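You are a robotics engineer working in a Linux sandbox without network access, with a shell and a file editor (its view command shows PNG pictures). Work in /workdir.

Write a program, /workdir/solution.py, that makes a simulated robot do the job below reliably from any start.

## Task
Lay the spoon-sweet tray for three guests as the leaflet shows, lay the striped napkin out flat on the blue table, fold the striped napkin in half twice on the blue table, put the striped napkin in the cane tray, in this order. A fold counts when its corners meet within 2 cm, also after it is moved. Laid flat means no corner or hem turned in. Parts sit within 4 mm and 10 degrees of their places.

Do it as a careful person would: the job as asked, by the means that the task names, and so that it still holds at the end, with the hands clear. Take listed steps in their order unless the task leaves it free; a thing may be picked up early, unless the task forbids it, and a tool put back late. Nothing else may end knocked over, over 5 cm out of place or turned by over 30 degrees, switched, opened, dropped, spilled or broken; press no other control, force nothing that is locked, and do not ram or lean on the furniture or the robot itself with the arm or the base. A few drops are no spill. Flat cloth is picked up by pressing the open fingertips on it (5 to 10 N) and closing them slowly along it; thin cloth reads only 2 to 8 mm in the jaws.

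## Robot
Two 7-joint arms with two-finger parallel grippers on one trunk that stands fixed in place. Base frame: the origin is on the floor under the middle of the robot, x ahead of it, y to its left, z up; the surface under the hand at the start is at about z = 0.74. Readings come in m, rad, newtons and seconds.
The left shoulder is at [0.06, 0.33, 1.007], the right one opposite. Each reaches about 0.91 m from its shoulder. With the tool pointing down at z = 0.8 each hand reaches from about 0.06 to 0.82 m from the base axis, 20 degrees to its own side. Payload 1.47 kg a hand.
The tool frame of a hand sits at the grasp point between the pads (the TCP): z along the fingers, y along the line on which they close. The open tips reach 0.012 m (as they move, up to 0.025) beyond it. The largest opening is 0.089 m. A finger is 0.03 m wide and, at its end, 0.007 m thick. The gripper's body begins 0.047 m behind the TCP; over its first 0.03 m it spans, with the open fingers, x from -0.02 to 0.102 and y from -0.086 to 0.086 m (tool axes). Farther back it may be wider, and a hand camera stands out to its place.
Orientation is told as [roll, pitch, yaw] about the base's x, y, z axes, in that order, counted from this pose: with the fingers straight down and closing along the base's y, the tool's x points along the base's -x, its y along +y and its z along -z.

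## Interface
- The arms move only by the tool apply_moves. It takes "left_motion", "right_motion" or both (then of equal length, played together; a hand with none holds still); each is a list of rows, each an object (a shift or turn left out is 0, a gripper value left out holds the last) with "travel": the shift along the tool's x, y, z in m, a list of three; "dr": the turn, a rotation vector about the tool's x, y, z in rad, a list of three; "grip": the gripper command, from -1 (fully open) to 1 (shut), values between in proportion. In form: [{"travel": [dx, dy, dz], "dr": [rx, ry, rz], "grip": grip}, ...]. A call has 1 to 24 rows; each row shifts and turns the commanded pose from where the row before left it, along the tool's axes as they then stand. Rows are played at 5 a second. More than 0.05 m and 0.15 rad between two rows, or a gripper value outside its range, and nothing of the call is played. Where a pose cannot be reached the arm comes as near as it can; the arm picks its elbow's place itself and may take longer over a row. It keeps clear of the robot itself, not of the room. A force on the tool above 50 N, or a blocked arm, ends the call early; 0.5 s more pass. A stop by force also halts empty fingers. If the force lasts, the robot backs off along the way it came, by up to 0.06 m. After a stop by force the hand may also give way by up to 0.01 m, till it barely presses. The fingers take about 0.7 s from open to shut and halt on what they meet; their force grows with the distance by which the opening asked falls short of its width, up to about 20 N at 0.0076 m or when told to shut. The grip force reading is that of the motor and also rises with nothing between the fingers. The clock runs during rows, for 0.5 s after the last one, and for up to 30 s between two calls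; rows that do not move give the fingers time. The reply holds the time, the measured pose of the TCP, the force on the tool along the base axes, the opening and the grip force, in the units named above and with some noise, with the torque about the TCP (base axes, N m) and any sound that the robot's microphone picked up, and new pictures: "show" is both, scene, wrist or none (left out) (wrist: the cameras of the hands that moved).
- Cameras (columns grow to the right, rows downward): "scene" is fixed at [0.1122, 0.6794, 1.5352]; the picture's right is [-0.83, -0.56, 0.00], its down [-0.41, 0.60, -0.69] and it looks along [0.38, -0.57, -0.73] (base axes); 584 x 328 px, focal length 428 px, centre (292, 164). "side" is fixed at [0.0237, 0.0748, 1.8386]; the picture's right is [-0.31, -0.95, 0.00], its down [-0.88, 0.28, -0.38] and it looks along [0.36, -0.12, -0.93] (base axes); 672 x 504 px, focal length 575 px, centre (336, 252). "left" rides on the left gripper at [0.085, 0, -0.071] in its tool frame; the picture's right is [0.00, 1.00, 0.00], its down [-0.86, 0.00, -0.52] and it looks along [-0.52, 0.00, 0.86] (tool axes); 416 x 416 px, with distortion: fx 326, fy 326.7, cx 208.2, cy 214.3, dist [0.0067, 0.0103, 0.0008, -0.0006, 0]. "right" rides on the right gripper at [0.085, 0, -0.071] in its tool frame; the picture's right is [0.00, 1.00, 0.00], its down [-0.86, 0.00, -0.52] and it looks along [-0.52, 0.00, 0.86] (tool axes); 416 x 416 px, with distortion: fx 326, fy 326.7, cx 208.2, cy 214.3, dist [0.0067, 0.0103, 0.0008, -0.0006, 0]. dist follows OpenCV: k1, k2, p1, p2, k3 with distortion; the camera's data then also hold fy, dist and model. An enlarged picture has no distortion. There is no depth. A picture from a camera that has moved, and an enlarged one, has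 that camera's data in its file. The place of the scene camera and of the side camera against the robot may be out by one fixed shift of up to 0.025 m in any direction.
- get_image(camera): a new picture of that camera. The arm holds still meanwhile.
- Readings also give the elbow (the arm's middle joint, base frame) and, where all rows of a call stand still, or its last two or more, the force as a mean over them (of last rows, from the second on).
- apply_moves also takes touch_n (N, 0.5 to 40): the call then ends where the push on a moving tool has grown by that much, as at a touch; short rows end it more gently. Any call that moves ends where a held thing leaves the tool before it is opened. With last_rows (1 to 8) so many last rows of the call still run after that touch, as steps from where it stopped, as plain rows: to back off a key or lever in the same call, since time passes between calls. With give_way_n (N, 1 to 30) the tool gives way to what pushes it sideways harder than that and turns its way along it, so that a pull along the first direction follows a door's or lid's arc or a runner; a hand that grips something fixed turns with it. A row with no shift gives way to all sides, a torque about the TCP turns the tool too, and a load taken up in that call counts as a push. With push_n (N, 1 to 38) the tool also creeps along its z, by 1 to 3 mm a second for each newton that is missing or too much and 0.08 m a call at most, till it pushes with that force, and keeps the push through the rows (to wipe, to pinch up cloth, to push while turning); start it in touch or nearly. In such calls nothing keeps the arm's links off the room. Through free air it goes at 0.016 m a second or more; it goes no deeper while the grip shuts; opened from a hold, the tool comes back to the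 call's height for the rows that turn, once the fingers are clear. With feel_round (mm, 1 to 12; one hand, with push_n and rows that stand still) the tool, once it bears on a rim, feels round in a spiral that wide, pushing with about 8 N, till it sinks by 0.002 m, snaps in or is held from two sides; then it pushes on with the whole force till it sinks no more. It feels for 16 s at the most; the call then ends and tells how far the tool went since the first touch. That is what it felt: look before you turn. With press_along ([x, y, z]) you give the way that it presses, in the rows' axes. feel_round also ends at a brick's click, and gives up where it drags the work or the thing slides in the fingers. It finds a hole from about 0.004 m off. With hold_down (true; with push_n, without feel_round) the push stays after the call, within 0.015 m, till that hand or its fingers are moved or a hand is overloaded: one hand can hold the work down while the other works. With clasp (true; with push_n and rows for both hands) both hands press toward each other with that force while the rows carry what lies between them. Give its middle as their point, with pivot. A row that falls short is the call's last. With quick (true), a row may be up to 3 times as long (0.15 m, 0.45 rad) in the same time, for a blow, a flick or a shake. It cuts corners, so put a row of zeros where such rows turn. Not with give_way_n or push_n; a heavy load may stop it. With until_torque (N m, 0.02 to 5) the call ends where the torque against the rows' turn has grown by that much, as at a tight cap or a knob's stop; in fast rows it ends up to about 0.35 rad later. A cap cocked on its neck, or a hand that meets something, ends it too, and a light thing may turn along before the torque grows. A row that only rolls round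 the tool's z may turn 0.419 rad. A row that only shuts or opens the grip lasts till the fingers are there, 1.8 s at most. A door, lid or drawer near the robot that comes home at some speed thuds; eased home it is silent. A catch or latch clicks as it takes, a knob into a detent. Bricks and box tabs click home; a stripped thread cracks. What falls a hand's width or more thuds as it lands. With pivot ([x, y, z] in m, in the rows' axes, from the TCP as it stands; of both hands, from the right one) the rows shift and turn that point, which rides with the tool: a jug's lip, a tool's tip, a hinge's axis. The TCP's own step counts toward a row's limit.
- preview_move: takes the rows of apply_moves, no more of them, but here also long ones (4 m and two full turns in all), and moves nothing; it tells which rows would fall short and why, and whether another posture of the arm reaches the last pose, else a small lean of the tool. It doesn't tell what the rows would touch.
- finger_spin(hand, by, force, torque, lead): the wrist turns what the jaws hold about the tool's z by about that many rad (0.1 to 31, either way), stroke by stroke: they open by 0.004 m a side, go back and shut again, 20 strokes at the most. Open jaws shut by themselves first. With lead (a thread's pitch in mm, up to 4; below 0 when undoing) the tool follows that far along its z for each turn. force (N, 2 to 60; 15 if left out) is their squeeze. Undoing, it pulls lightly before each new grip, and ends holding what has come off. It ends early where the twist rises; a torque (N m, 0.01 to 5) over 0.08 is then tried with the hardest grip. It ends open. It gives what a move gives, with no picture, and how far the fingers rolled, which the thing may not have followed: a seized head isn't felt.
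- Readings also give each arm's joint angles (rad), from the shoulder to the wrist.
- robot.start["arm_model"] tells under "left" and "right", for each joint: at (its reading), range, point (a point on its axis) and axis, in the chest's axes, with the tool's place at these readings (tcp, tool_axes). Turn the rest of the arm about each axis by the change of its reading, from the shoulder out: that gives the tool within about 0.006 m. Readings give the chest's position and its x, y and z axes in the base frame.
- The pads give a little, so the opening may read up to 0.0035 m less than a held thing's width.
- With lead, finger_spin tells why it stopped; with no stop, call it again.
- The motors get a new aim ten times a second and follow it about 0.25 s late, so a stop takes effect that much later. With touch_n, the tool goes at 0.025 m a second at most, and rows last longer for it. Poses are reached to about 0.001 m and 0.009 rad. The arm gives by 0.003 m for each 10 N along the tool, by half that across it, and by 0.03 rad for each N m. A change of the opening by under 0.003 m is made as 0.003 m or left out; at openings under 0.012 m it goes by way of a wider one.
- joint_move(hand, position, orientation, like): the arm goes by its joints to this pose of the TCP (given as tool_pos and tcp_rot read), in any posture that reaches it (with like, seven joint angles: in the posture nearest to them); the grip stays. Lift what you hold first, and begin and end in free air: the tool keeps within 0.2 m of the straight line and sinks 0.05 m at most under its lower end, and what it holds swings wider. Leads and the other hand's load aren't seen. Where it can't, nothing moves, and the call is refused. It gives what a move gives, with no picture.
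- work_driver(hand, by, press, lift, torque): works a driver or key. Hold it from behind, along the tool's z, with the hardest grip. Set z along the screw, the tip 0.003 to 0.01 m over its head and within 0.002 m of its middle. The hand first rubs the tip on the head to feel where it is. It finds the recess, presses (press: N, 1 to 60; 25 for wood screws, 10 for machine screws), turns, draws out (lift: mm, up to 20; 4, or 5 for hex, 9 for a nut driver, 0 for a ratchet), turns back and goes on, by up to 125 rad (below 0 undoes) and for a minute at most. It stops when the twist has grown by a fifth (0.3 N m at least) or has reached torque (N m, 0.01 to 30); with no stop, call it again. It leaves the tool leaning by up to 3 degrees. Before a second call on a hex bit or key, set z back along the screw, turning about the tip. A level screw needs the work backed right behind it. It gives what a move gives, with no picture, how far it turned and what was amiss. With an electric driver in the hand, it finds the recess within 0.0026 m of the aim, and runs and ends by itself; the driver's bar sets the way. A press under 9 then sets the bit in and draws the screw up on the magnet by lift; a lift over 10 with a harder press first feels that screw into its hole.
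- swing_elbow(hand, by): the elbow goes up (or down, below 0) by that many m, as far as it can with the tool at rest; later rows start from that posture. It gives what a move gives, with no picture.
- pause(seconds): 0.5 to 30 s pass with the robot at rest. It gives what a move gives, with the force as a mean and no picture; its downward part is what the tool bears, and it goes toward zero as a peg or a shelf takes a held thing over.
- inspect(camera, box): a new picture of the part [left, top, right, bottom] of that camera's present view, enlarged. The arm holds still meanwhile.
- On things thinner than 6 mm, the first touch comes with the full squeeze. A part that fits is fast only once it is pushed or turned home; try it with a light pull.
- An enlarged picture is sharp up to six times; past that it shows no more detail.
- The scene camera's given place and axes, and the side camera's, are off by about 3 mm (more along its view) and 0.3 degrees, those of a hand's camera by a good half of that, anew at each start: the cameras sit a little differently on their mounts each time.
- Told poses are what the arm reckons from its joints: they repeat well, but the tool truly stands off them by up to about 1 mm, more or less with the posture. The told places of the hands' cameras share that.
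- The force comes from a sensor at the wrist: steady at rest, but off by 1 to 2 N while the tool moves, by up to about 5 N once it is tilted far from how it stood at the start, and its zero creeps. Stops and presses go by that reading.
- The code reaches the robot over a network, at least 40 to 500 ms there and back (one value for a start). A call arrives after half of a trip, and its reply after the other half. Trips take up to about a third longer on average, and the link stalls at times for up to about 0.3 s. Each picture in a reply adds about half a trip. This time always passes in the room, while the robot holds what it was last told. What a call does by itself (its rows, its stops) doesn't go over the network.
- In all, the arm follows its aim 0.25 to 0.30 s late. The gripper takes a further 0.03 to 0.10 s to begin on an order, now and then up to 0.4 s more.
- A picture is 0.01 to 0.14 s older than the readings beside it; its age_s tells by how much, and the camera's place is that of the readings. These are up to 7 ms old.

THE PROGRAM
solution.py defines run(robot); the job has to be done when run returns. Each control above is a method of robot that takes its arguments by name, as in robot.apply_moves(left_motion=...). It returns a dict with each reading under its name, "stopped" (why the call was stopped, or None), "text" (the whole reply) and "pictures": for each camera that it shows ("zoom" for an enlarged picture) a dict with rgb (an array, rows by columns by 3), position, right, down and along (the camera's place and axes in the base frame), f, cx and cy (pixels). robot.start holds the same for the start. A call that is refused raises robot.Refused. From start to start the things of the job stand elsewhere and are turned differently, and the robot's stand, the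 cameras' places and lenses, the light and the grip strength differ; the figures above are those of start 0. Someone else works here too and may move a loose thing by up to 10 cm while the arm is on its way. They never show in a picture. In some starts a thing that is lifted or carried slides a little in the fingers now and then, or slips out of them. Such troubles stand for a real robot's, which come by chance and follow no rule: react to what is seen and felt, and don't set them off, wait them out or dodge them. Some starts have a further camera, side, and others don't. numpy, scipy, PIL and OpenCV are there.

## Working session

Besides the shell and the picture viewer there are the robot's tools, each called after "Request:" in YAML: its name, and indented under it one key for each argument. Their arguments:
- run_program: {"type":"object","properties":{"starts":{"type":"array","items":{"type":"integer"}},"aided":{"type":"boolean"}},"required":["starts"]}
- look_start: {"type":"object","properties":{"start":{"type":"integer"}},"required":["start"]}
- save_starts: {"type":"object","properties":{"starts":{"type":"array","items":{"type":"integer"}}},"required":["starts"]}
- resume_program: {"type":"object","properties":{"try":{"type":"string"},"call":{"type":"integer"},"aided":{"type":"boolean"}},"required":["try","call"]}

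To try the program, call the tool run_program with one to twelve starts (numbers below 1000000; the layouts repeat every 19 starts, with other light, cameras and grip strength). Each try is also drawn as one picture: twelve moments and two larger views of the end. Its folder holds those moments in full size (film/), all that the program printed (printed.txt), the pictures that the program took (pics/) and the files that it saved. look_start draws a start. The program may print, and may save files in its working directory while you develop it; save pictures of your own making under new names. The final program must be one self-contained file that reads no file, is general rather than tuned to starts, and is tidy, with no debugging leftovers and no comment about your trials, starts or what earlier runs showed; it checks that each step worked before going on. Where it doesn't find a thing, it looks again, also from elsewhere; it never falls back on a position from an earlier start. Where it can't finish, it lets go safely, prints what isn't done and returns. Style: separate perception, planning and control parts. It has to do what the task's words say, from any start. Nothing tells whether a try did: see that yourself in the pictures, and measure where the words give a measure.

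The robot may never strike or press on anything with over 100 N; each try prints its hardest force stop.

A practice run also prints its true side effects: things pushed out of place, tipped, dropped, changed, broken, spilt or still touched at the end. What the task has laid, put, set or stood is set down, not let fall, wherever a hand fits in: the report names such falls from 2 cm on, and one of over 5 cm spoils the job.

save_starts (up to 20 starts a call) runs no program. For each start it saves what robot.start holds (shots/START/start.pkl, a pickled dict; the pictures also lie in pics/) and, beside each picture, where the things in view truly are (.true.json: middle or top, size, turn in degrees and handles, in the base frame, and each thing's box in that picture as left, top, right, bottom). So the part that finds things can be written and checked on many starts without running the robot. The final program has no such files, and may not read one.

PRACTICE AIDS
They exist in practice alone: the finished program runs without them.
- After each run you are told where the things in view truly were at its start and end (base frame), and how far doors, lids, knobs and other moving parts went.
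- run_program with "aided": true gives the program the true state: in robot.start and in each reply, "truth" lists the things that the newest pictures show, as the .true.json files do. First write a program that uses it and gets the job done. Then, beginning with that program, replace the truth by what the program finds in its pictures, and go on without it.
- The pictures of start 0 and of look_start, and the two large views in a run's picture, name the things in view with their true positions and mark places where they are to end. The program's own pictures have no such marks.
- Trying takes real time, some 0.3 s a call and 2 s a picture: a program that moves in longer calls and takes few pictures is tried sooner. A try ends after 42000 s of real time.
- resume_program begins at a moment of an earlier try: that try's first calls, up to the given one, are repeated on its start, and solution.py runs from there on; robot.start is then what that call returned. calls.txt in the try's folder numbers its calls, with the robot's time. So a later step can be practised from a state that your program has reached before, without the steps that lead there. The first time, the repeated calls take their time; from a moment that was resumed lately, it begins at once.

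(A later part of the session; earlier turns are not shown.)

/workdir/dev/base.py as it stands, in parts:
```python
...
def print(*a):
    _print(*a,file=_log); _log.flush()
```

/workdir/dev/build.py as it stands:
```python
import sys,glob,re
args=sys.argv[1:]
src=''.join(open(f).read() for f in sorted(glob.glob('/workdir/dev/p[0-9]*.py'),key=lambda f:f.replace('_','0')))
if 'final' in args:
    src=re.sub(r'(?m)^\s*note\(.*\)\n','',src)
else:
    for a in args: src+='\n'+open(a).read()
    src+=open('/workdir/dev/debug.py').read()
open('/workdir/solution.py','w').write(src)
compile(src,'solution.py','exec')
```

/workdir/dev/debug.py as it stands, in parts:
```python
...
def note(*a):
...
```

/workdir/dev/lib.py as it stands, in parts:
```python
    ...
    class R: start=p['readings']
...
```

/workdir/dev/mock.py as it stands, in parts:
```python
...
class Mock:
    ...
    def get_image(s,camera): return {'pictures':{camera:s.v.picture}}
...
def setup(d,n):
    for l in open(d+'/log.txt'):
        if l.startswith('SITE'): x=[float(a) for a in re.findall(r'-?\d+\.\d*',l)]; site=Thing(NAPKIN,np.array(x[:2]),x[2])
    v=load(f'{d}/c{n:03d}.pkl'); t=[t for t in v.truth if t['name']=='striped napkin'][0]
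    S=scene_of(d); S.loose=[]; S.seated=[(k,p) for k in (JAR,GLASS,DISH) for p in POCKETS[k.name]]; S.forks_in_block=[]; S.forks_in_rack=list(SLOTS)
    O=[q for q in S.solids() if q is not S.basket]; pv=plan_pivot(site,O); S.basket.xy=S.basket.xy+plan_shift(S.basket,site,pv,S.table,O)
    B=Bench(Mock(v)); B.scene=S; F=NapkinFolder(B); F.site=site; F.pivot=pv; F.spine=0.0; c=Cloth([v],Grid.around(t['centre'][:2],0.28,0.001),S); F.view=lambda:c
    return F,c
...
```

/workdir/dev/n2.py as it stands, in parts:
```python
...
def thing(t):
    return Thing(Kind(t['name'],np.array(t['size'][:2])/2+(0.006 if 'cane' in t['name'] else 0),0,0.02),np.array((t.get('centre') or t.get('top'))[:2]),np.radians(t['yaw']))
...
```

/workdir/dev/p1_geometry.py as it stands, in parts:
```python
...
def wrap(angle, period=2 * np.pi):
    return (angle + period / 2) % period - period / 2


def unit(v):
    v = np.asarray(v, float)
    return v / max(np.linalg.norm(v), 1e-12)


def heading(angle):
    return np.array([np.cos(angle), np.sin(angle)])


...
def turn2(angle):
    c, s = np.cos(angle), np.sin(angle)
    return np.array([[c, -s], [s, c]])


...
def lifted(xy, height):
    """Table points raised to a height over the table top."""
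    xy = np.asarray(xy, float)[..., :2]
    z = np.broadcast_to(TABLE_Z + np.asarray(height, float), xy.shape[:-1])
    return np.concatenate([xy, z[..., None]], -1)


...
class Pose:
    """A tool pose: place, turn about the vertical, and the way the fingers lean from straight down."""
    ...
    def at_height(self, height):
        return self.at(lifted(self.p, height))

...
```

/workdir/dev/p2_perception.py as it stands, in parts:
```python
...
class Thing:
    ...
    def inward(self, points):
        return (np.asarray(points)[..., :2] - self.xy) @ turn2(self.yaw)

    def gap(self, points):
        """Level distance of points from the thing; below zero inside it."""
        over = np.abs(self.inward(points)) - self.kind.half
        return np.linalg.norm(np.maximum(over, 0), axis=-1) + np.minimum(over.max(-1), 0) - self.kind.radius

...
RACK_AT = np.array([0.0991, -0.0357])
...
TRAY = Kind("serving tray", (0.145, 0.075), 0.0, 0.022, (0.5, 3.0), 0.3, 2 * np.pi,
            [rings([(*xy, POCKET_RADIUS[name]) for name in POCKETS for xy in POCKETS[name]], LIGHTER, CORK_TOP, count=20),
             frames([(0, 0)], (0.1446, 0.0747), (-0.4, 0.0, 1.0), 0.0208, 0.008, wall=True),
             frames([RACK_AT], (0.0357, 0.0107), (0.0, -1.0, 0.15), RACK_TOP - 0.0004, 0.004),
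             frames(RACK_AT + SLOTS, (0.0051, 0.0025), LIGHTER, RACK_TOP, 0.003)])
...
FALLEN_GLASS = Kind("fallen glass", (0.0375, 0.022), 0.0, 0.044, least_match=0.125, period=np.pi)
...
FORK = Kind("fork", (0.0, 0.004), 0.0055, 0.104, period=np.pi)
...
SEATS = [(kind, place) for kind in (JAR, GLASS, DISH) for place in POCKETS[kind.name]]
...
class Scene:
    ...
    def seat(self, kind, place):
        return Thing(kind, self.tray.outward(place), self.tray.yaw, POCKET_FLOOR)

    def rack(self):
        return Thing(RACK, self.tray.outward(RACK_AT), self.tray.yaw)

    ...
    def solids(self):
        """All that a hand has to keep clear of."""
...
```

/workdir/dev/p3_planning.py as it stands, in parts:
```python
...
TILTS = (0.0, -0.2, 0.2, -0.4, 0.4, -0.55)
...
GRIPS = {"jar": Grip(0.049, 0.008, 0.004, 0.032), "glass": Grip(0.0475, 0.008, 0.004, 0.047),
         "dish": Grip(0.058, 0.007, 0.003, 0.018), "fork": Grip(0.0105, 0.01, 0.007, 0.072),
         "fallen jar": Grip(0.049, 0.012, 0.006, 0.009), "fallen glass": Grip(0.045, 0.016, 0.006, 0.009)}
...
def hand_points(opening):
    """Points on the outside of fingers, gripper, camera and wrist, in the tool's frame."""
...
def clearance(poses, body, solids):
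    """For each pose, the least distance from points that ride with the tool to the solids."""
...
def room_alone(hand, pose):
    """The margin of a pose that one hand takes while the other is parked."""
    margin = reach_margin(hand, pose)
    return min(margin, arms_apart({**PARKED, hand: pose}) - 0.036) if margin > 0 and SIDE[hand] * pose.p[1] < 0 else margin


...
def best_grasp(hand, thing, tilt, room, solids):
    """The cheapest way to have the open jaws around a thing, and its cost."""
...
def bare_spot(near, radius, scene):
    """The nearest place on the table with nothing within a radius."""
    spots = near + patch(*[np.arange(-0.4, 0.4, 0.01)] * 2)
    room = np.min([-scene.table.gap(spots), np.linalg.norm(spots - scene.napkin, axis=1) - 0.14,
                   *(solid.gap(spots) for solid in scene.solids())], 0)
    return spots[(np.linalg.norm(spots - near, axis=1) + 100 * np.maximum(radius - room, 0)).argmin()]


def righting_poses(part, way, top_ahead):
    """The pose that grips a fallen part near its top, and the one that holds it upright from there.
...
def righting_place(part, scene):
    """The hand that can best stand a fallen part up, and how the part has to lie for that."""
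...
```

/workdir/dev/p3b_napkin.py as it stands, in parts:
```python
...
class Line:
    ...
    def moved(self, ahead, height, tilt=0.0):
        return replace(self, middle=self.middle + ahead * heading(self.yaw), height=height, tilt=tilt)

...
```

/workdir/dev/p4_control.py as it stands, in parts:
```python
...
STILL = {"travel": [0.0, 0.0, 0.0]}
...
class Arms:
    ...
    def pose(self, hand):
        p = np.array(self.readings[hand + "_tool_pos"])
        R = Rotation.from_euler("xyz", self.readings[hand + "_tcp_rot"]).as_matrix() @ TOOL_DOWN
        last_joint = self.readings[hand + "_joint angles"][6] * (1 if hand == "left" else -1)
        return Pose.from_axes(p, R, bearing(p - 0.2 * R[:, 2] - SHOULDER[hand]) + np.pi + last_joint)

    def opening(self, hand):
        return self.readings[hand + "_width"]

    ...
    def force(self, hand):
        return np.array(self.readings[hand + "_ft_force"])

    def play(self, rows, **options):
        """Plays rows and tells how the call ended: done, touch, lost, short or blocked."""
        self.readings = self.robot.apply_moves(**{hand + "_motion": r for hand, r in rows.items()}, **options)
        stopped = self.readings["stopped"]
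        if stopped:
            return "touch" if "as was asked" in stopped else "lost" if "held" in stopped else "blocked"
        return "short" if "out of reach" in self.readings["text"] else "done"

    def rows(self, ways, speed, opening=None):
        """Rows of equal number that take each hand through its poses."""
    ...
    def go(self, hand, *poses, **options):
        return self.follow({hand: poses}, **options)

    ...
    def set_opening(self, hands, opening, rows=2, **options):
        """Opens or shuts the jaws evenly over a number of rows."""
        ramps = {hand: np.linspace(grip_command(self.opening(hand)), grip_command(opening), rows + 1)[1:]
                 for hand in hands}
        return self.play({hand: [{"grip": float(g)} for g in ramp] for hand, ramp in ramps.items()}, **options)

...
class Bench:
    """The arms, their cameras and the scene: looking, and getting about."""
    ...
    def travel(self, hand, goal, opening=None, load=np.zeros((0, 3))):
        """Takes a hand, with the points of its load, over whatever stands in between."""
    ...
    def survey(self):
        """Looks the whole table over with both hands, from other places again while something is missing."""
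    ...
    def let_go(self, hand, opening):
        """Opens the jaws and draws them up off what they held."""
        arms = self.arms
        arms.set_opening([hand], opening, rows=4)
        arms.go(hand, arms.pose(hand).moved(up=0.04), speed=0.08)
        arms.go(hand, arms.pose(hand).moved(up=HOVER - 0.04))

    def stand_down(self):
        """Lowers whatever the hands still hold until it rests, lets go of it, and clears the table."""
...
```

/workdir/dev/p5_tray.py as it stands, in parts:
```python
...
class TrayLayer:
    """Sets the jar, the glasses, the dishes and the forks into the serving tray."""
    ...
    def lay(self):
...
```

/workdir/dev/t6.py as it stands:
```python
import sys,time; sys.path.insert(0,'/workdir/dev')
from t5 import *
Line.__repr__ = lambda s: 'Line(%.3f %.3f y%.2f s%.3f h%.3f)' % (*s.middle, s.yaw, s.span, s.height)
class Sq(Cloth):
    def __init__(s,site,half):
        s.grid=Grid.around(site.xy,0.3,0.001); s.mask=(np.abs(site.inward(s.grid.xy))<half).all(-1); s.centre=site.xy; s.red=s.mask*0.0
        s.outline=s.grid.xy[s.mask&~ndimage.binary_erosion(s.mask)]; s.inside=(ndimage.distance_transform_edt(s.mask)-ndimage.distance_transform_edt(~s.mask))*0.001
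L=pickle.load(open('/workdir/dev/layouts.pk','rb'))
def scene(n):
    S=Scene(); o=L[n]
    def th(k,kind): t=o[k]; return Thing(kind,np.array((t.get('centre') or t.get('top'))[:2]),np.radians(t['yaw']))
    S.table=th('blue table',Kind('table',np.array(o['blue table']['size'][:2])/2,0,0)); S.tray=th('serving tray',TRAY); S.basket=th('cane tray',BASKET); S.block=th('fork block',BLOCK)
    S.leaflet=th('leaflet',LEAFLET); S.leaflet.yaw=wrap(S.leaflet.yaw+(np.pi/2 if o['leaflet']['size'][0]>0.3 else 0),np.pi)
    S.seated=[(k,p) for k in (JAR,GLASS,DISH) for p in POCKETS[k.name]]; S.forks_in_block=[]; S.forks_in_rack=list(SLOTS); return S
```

```bash
cd /workdir/dev; cat > xt.py <<'EOF'
# tray testbed: topples the jar and one glass on purpose, twists forks in the jaws, logs the rocking
TOPPLE, TWIST = {"jar": 1, "glass": 2}, [0.26, -0.26, 0.0]
_rng = np.random.default_rng(); _count = {}
def truth_of(robot, name): return [t for t in robot.truth or [] if t['name'] == name and 'centre' in t]
_put = TrayLayer.put
def _put2(self, hold, goal):
    k = hold.part.kind.name; _count[k] = _count.get(k, 0) + 1
    if TOPPLE.get(k) == _count[k]:
        arms, hand = self.arms, hold.plan.hand
        arms.go(hand, arms.pose(hand).moved(up=0.045), speed=0.08)
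        spot = bare_spot(hold.part.xy, 0.075, self.scene)
        poses = [Pose(lifted(spot, 0.095), y, s * 0.75 * heading(y)) for y in _rng.uniform(0, 6.3, 12) for s in (-1, 1)]
        p = next((p for p in poses if room_alone(hand, p) > 0.01 and clearance([p], hand_points(0.07), self.scene.solids())[0] > 0.01), poses[0])
        self.bench.travel(hand, p.at_height(0.13), load=hold.outline); arms.go(hand, p.at_height(0.078))
        arms.set_opening([hand], 0.08, rows=3); arms.go(hand, arms.pose(hand).moved(up=0.1)); note('TOPPLED', k)
    return _put(self, hold, goal)
TrayLayer.put = _put2
_gp = grasp_pose
_pick = TrayLayer.pick
def _pick2(self, mark, part, goal):
    global grasp_pose
    def twisted(thing, yaw, tilt):
        import sys
        if thing.kind is FORK and sys._getframe(1).f_code.co_name == 'pick': yaw += TWIST[len(self.scene.forks_in_rack)]
        return _gp(thing, yaw, tilt)
    grasp_pose = twisted
    try: return _pick(self, mark, part, goal)
    finally: grasp_pose = _gp
TrayLayer.pick = _pick2
def forks(self, tag):
    r = self.arms.robot; r.get_image(camera='scene'); tr = truth_of(r, 'serving tray')
    if not tr: return note('FORKS', tag, 'unseen')
    T = Thing(TRAY, np.array(tr[0]['centre'][:2]), np.radians(tr[0]['yaw']))
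    note('FORKS', tag, T.xy, sorted(('x%.0f y%.1f yaw%.0f tilt%d' % (*(1000 * (T.inward(t['centre']) - RACK_AT)), wrap(t['yaw'] - tr[0]['yaw'], 180), t['tilt'])) for t in truth_of(r, 'sweet fork') if T.gap(t['centre']) < 0 and t['centre'][2] < 0.815))
def _rock(self, hand):
    arms = self.arms; pose = arms.pose(hand); across = unit(pose.R[:2, 1]); forks(self, 'held')
    arms.set_opening([hand], 0.0245, rows=4); forks(self, 'open')
    def step(d, speed):
        arms.play({hand: arms.rows({hand: [pose.moved(across * d)]}, speed)[hand] + [STILL] * 3})
        return (arms.pose(hand).xy - pose.xy) @ across, arms.force(hand)[:2] @ across
    out = [step(0.005, 0.02)]
    for d in np.arange(0.010, 0.0195, 0.001):
        out.append(step(d, 0.015))
        if abs(out[-1][1] - out[0][1]) > 2.0: break
    note('ROCK w%.1f' % (1000 * arms.opening(hand)), 'y+ is tray %+.0f' % (across @ turn2(self.scene.tray.yaw)[:, 1]), 'slot %.1f' % (1000 * (self.scene.rack().xy - pose.xy) @ across), ' '.join('%.1f:%.1f' % (1000 * a, f - out[0][1]) for a, f in out)); forks(self, 'stop')
    a, f = step(out[-1][0] - 0.0245, 0.02); note('BACK %.1f:%.1f' % (1000 * a, f - out[0][1]))
    arms.go(hand, pose, speed=0.03); self.bench.let_go(hand, 0.0245); forks(self, 'done')
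TrayLayer.rock_fork = _rock
def run(robot):
    B = Bench(robot); B.survey(); T = TrayLayer(B)
    try: T.lay(); note('TRAY DONE', robot.n)
    except Trouble as t: note('TROUBLE', t)
    B.stand_down(); forks(T, 'end')
EOF
python3 build.py xt.py; cat mock.py | head -40; python3 - <<'EOF'
from t6 import *
import time
for n in sorted(L):
    S=scene(n); S.napkin=np.array(L[n]['striped napkin']['centre'][:2]) if 'centre' in L[n]['striped napkin'] else np.array([0.5,-0.15])
    worst=0
    for kind,place in SEATS:
        S.seated=SEATS[:SEATS.index((kind,place))]; S.forks_in_rack=[]
        c=min(min(best_grasp(h,S.seat(kind,place),t,GRIPS[kind.name].room_after,S.solids())[1] for t in TILTS) for h in ('left',)); worst=max(worst,c)
    t0=time.time(); h,p=righting_place(Thing(FALLEN_GLASS,S.tray.xy+(-0.1,0.15),0),S)
    print(n,'worst seat cost %.1f'%worst,h,p.xy,round(p.yaw,2),[round(room_alone(h,q),3) for q in (*righting_poses(p,p.yaw,True),*righting_poses(p,p.yaw,False))],'%.1fs'%(time.time()-t0))
EOF
```

```text
# kinematic stand-in, only to catch exceptions
import sys; sys.path.insert(0,'/workdir/dev')
from t5 import *
import lib
class Mock:
    class Refused(Exception): pass
    def __init__(s,v):
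        s.start=dict(v.picture['readings']); s.r=dict(s.start); s.v=v; s.n=0; s.floor=0.026; s.held=0.002; s.calls=[]
    def put(s,h,p,R):
        s.r[h+'_tool_pos']=list(p); s.r[h+'_tcp_rot']=list(Rotation.from_matrix(R@TOOL_DOWN).as_euler('xyz'))
        P=Pose.from_axes(p,R,0); j=list(s.r[h+'_joint angles']); j[6]=(arm_posture(h,P)[2]-np.pi)*SIDE[h]; j[2]=0; s.r[h+'_joint angles']=j
    def apply_moves(s,touch_n=None,**kw):
        s.n+=1; s.r=dict(s.r,stopped=None,text=''); L=set()
        for h in HANDS:
            rows=kw.get(h+'_motion')
            if rows is None: continue
            assert 1<=len(rows)<=24; L.add(len(rows))
            p=np.array(s.r[h+'_tool_pos']); R=Rotation.from_euler('xyz',s.r[h+'_tcp_rot']).as_matrix()@TOOL_DOWN
            for r in rows:
                t=np.array(r.get('travel',[0,0,0])); d=np.array(r.get('dr',[0,0,0.])); assert np.linalg.norm(t)<=0.05 and np.linalg.norm(d)<=0.15 and abs(r.get('grip',0))<=1 and len(t)==3,r
                p=p+R@t; R=R@rotation(d)
                if 'grip' in r: s.r[h+'_width']=max((1-r['grip'])/2*MAX_OPENING,s.held); s.r[h+'_grip_force']=20*(r['grip']>0.95)
                if touch_n and p[2]-TABLE_Z<s.floor: p[2]=TABLE_Z+s.floor; s.r['stopped']='as was asked'; break
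            s.put(h,p,R); s.calls.append((h,Pose.from_axes(p,R,0),reach_margin(h,Pose.from_axes(p,R,0))))
        assert len(L)==1
        return s.r
    def get_image(s,camera): return {'pictures':{camera:s.v.picture}}
    def pause(s,**k): return s.r
    swing_elbow=joint_move=pause
def setup(d,n):
    for l in open(d+'/log.txt'):
        if l.startswith('SITE'): x=[float(a) for a in re.findall(r'-?\d+\.\d*',l)]; site=Thing(NAPKIN,np.array(x[:2]),x[2])
    v=load(f'{d}/c{n:03d}.pkl'); t=[t for t in v.truth if t['name']=='striped napkin'][0]
    S=scene_of(d); S.loose=[]; S.seated=[(k,p) for k in (JAR,GLASS,DISH) for p in POCKETS[k.name]]; S.forks_in_block=[]; S.forks_in_rack=list(SLOTS)
    O=[q for q in S.solids() if q is not S.basket]; pv=plan_pivot(site,O); S.basket.xy=S.basket.xy+plan_shift(S.basket,site,pv,S.table,O)
    B=Bench(Mock(v)); B.scene=S; F=NapkinFolder(B); F.site=site; F.pivot=pv; F.spine=0.0; c=Cloth([v],Grid.around(t['centre'][:2],0.28,0.001),S); F.view=lambda:c
    return F,c
if __name__=='__main__':
    d='/workdir/runs/031_start160'
    F,c=setup(d,486); F.flatten(c)
0 worst seat cost 1.7 left [0.3811 0.1462] -0.52 [np.float64(0.108), np.float64(-0.083), np.float64(-0.096), np.float64(0.107)] 0.7s
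1 worst seat cost 1.7 left [0.3997 0.3164] -0.04 [np.float64(0.103), np.float64(-0.084), np.float64(-0.099), np.float64(0.103)] 0.7s
2 worst seat cost 1.7 left [0.4597 0.314 ] -0.04 [np.float64(0.113), np.float64(-0.08), np.float64(-0.093), np.float64(0.112)] 0.7s
3 worst seat cost 1.7 left [0.5108 0.4214] 0.2 [np.float64(0.084), np.float64(-0.074), np.float64(-0.086), np.float64(0.118)] 0.7s
4 worst seat cost 1.7 left [0.3997 0.3164] -0.04 [np.float64(0.103), np.float64(-0.084), np.float64(-0.099), np.float64(0.103)] 0.7s
5 worst seat cost 1.7 left [0.6096 0.308 ] -0.04 [np.float64(-0.006), np.float64(-0.061), np.float64(-0.072), np.float64(0.028)] 0.8s
6 worst seat cost 1.7 left [0.3997 0.3164] -0.04 [np.float64(0.103), np.float64(-0.084), np.float64(-0.099), np.float64(0.103)] 0.6s
7 worst seat cost 1.7 left [0.3997 0.3164] -0.04 [np.float64(0.103), np.float64(-0.084), np.float64(-0.099), np.float64(0.103)] 0.6s
8 worst seat cost 1.7 left [0.5496 0.3104] -0.04 [np.float64(0.054), np.float64(-0.07), np.float64(-0.081), np.float64(0.088)] 0.7s
9 worst seat cost 1.7 right [0.2485 0.0228] 1.08 [np.float64(0.108), np.float64(-0.08), np.float64(-0.093), np.float64(0.111)] 0.8s
10 worst seat cost 1.7 left [0.307  0.0545] -0.84 [np.float64(0.108), np.float64(-0.083), np.float64(-0.096), np.float64(0.107)] 0.8s
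11 worst seat cost 1.7 left [0.3654 0.1211] -0.6 [np.float64(0.108), np.float64(-0.083), np.float64(-0.096), np.float64(0.107)] 0.8s
12 worst seat cost 1.7 left [0.4624 0.1785] -0.36 [np.float64(0.114), np.float64(-0.077), np.float64(-0.089), np.float64(0.117)] 0.7s
13 worst seat cost 1.7 right [0.341  0.1076] 1.0 [np.float64(0.024), np.float64(-0.065), np.float64(-0.077), np.float64(0.058)] 0.9s
14 worst seat cost 1.7 left [0.3782 0.2102] -0.36 [np.float64(0.103), np.float64(-0.084), np.float64(-0.099), np.float64(0.103)] 0.8s
15 worst seat cost 1.7 left [0.5467 0.1468] -0.36 [np.float64(0.024), np.float64(-0.065), np.float64(-0.077), np.float64(0.058)] 0.7s
16 worst seat cost 1.7 left [0.4897 0.3472] 0.04 [np.float64(0.114), np.float64(-0.077), np.float64(-0.089), np.float64(0.117)] 0.7s
17 worst seat cost 1.7 left [0.3948 0.1724] -0.44 [np.float64(0.108), np.float64(-0.083), np.float64(-0.096), np.float64(0.107)] 0.8s
18 worst seat cost 1.7 right [0.3871 0.0349] 0.84 [np.float64(0.054), np.float64(-0.07), np.float64(-0.081), np.float64(0.088)] 0.9s
```

```bash
cd /workdir; ls dev; ls dev/old | tail -3; wc -l dev/p*.py
```

```text
_var.py
base.py
build.py
cam.py
cl.py
cs.sh
debug.py
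e1.py
e2.py
e3.py
e4.py
ed.py
flat.pk
layouts.pk
lib.py
m1.py
m2.py
m3.py
m4.py
m5.py
m6.py
m7.py
m8.py
maps.py
mk.sh
mk2.py
mock.py
mont.py
moves.py
n1.py
n2.py
n3.py
old
ortho.py
p1_geometry.py
p2_perception.py
p2b_napkin.py
p3_planning.py
p3b_napkin.py
p4_control.py
p5_tray.py
p6_napkin.py
p9_run.py
pk.py
raw.py
snaps.py
state_157.pk
state_220.pk
state_221.pk
state_271.pk
sum.sh
t1.py
t10.py
t11.py
t12.py
t13.py
t14.py
t15.py
t16.py
t17.py
t18.py
t19.py
t2.py
t20.py
t21.py
t22.py
t22b.py
t23.py
t24.py
t25.py
t26.py
t27.py
t28.py
t29.py
t3.py
t30.py
t31.py
t32.py
t33.py
t34.py
t35.py
t36.py
t37.py
t38.py
t39.py
t4.py
t40.py
t41.py
t42.py
t43.py
t44.py
t45.py
t46.py
t47.py
t48.py
t49.py
t5.py
t50.py
t51.py
t52.py
t6.py
t60.py
t61.py
t62.py
t63.py
t64.py
t65.py
t66.py
t67.py
t68.py
t69.py
t7.py
t70.py
t71.py
t72.py
t73.py
t74.py
t75.py
t8.py
t9.py
tickets
tines.pk
x_measure.py
x_survey.py
xa.py
xb.py
xc.py
xd.py
xe.py
xf.py
xg.py
xh.py
xj.py
xk.py
xl.py
xlib.py
xlib2.py
xn.py
xr.py
xr2.py
xs.py
xs2.py
xt.py
xw.py
v40
v41
v42
   168 dev/p1_geometry.py
   512 dev/p2_perception.py
   162 dev/p2b_napkin.py
   179 dev/p3_planning.py
   511 dev/p3b_napkin.py
   229 dev/p4_control.py
   300 dev/p5_tray.py
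   404 dev/p6_napkin.py
    13 dev/p9_run.py
     7 dev/pk.py
  2485 total
```

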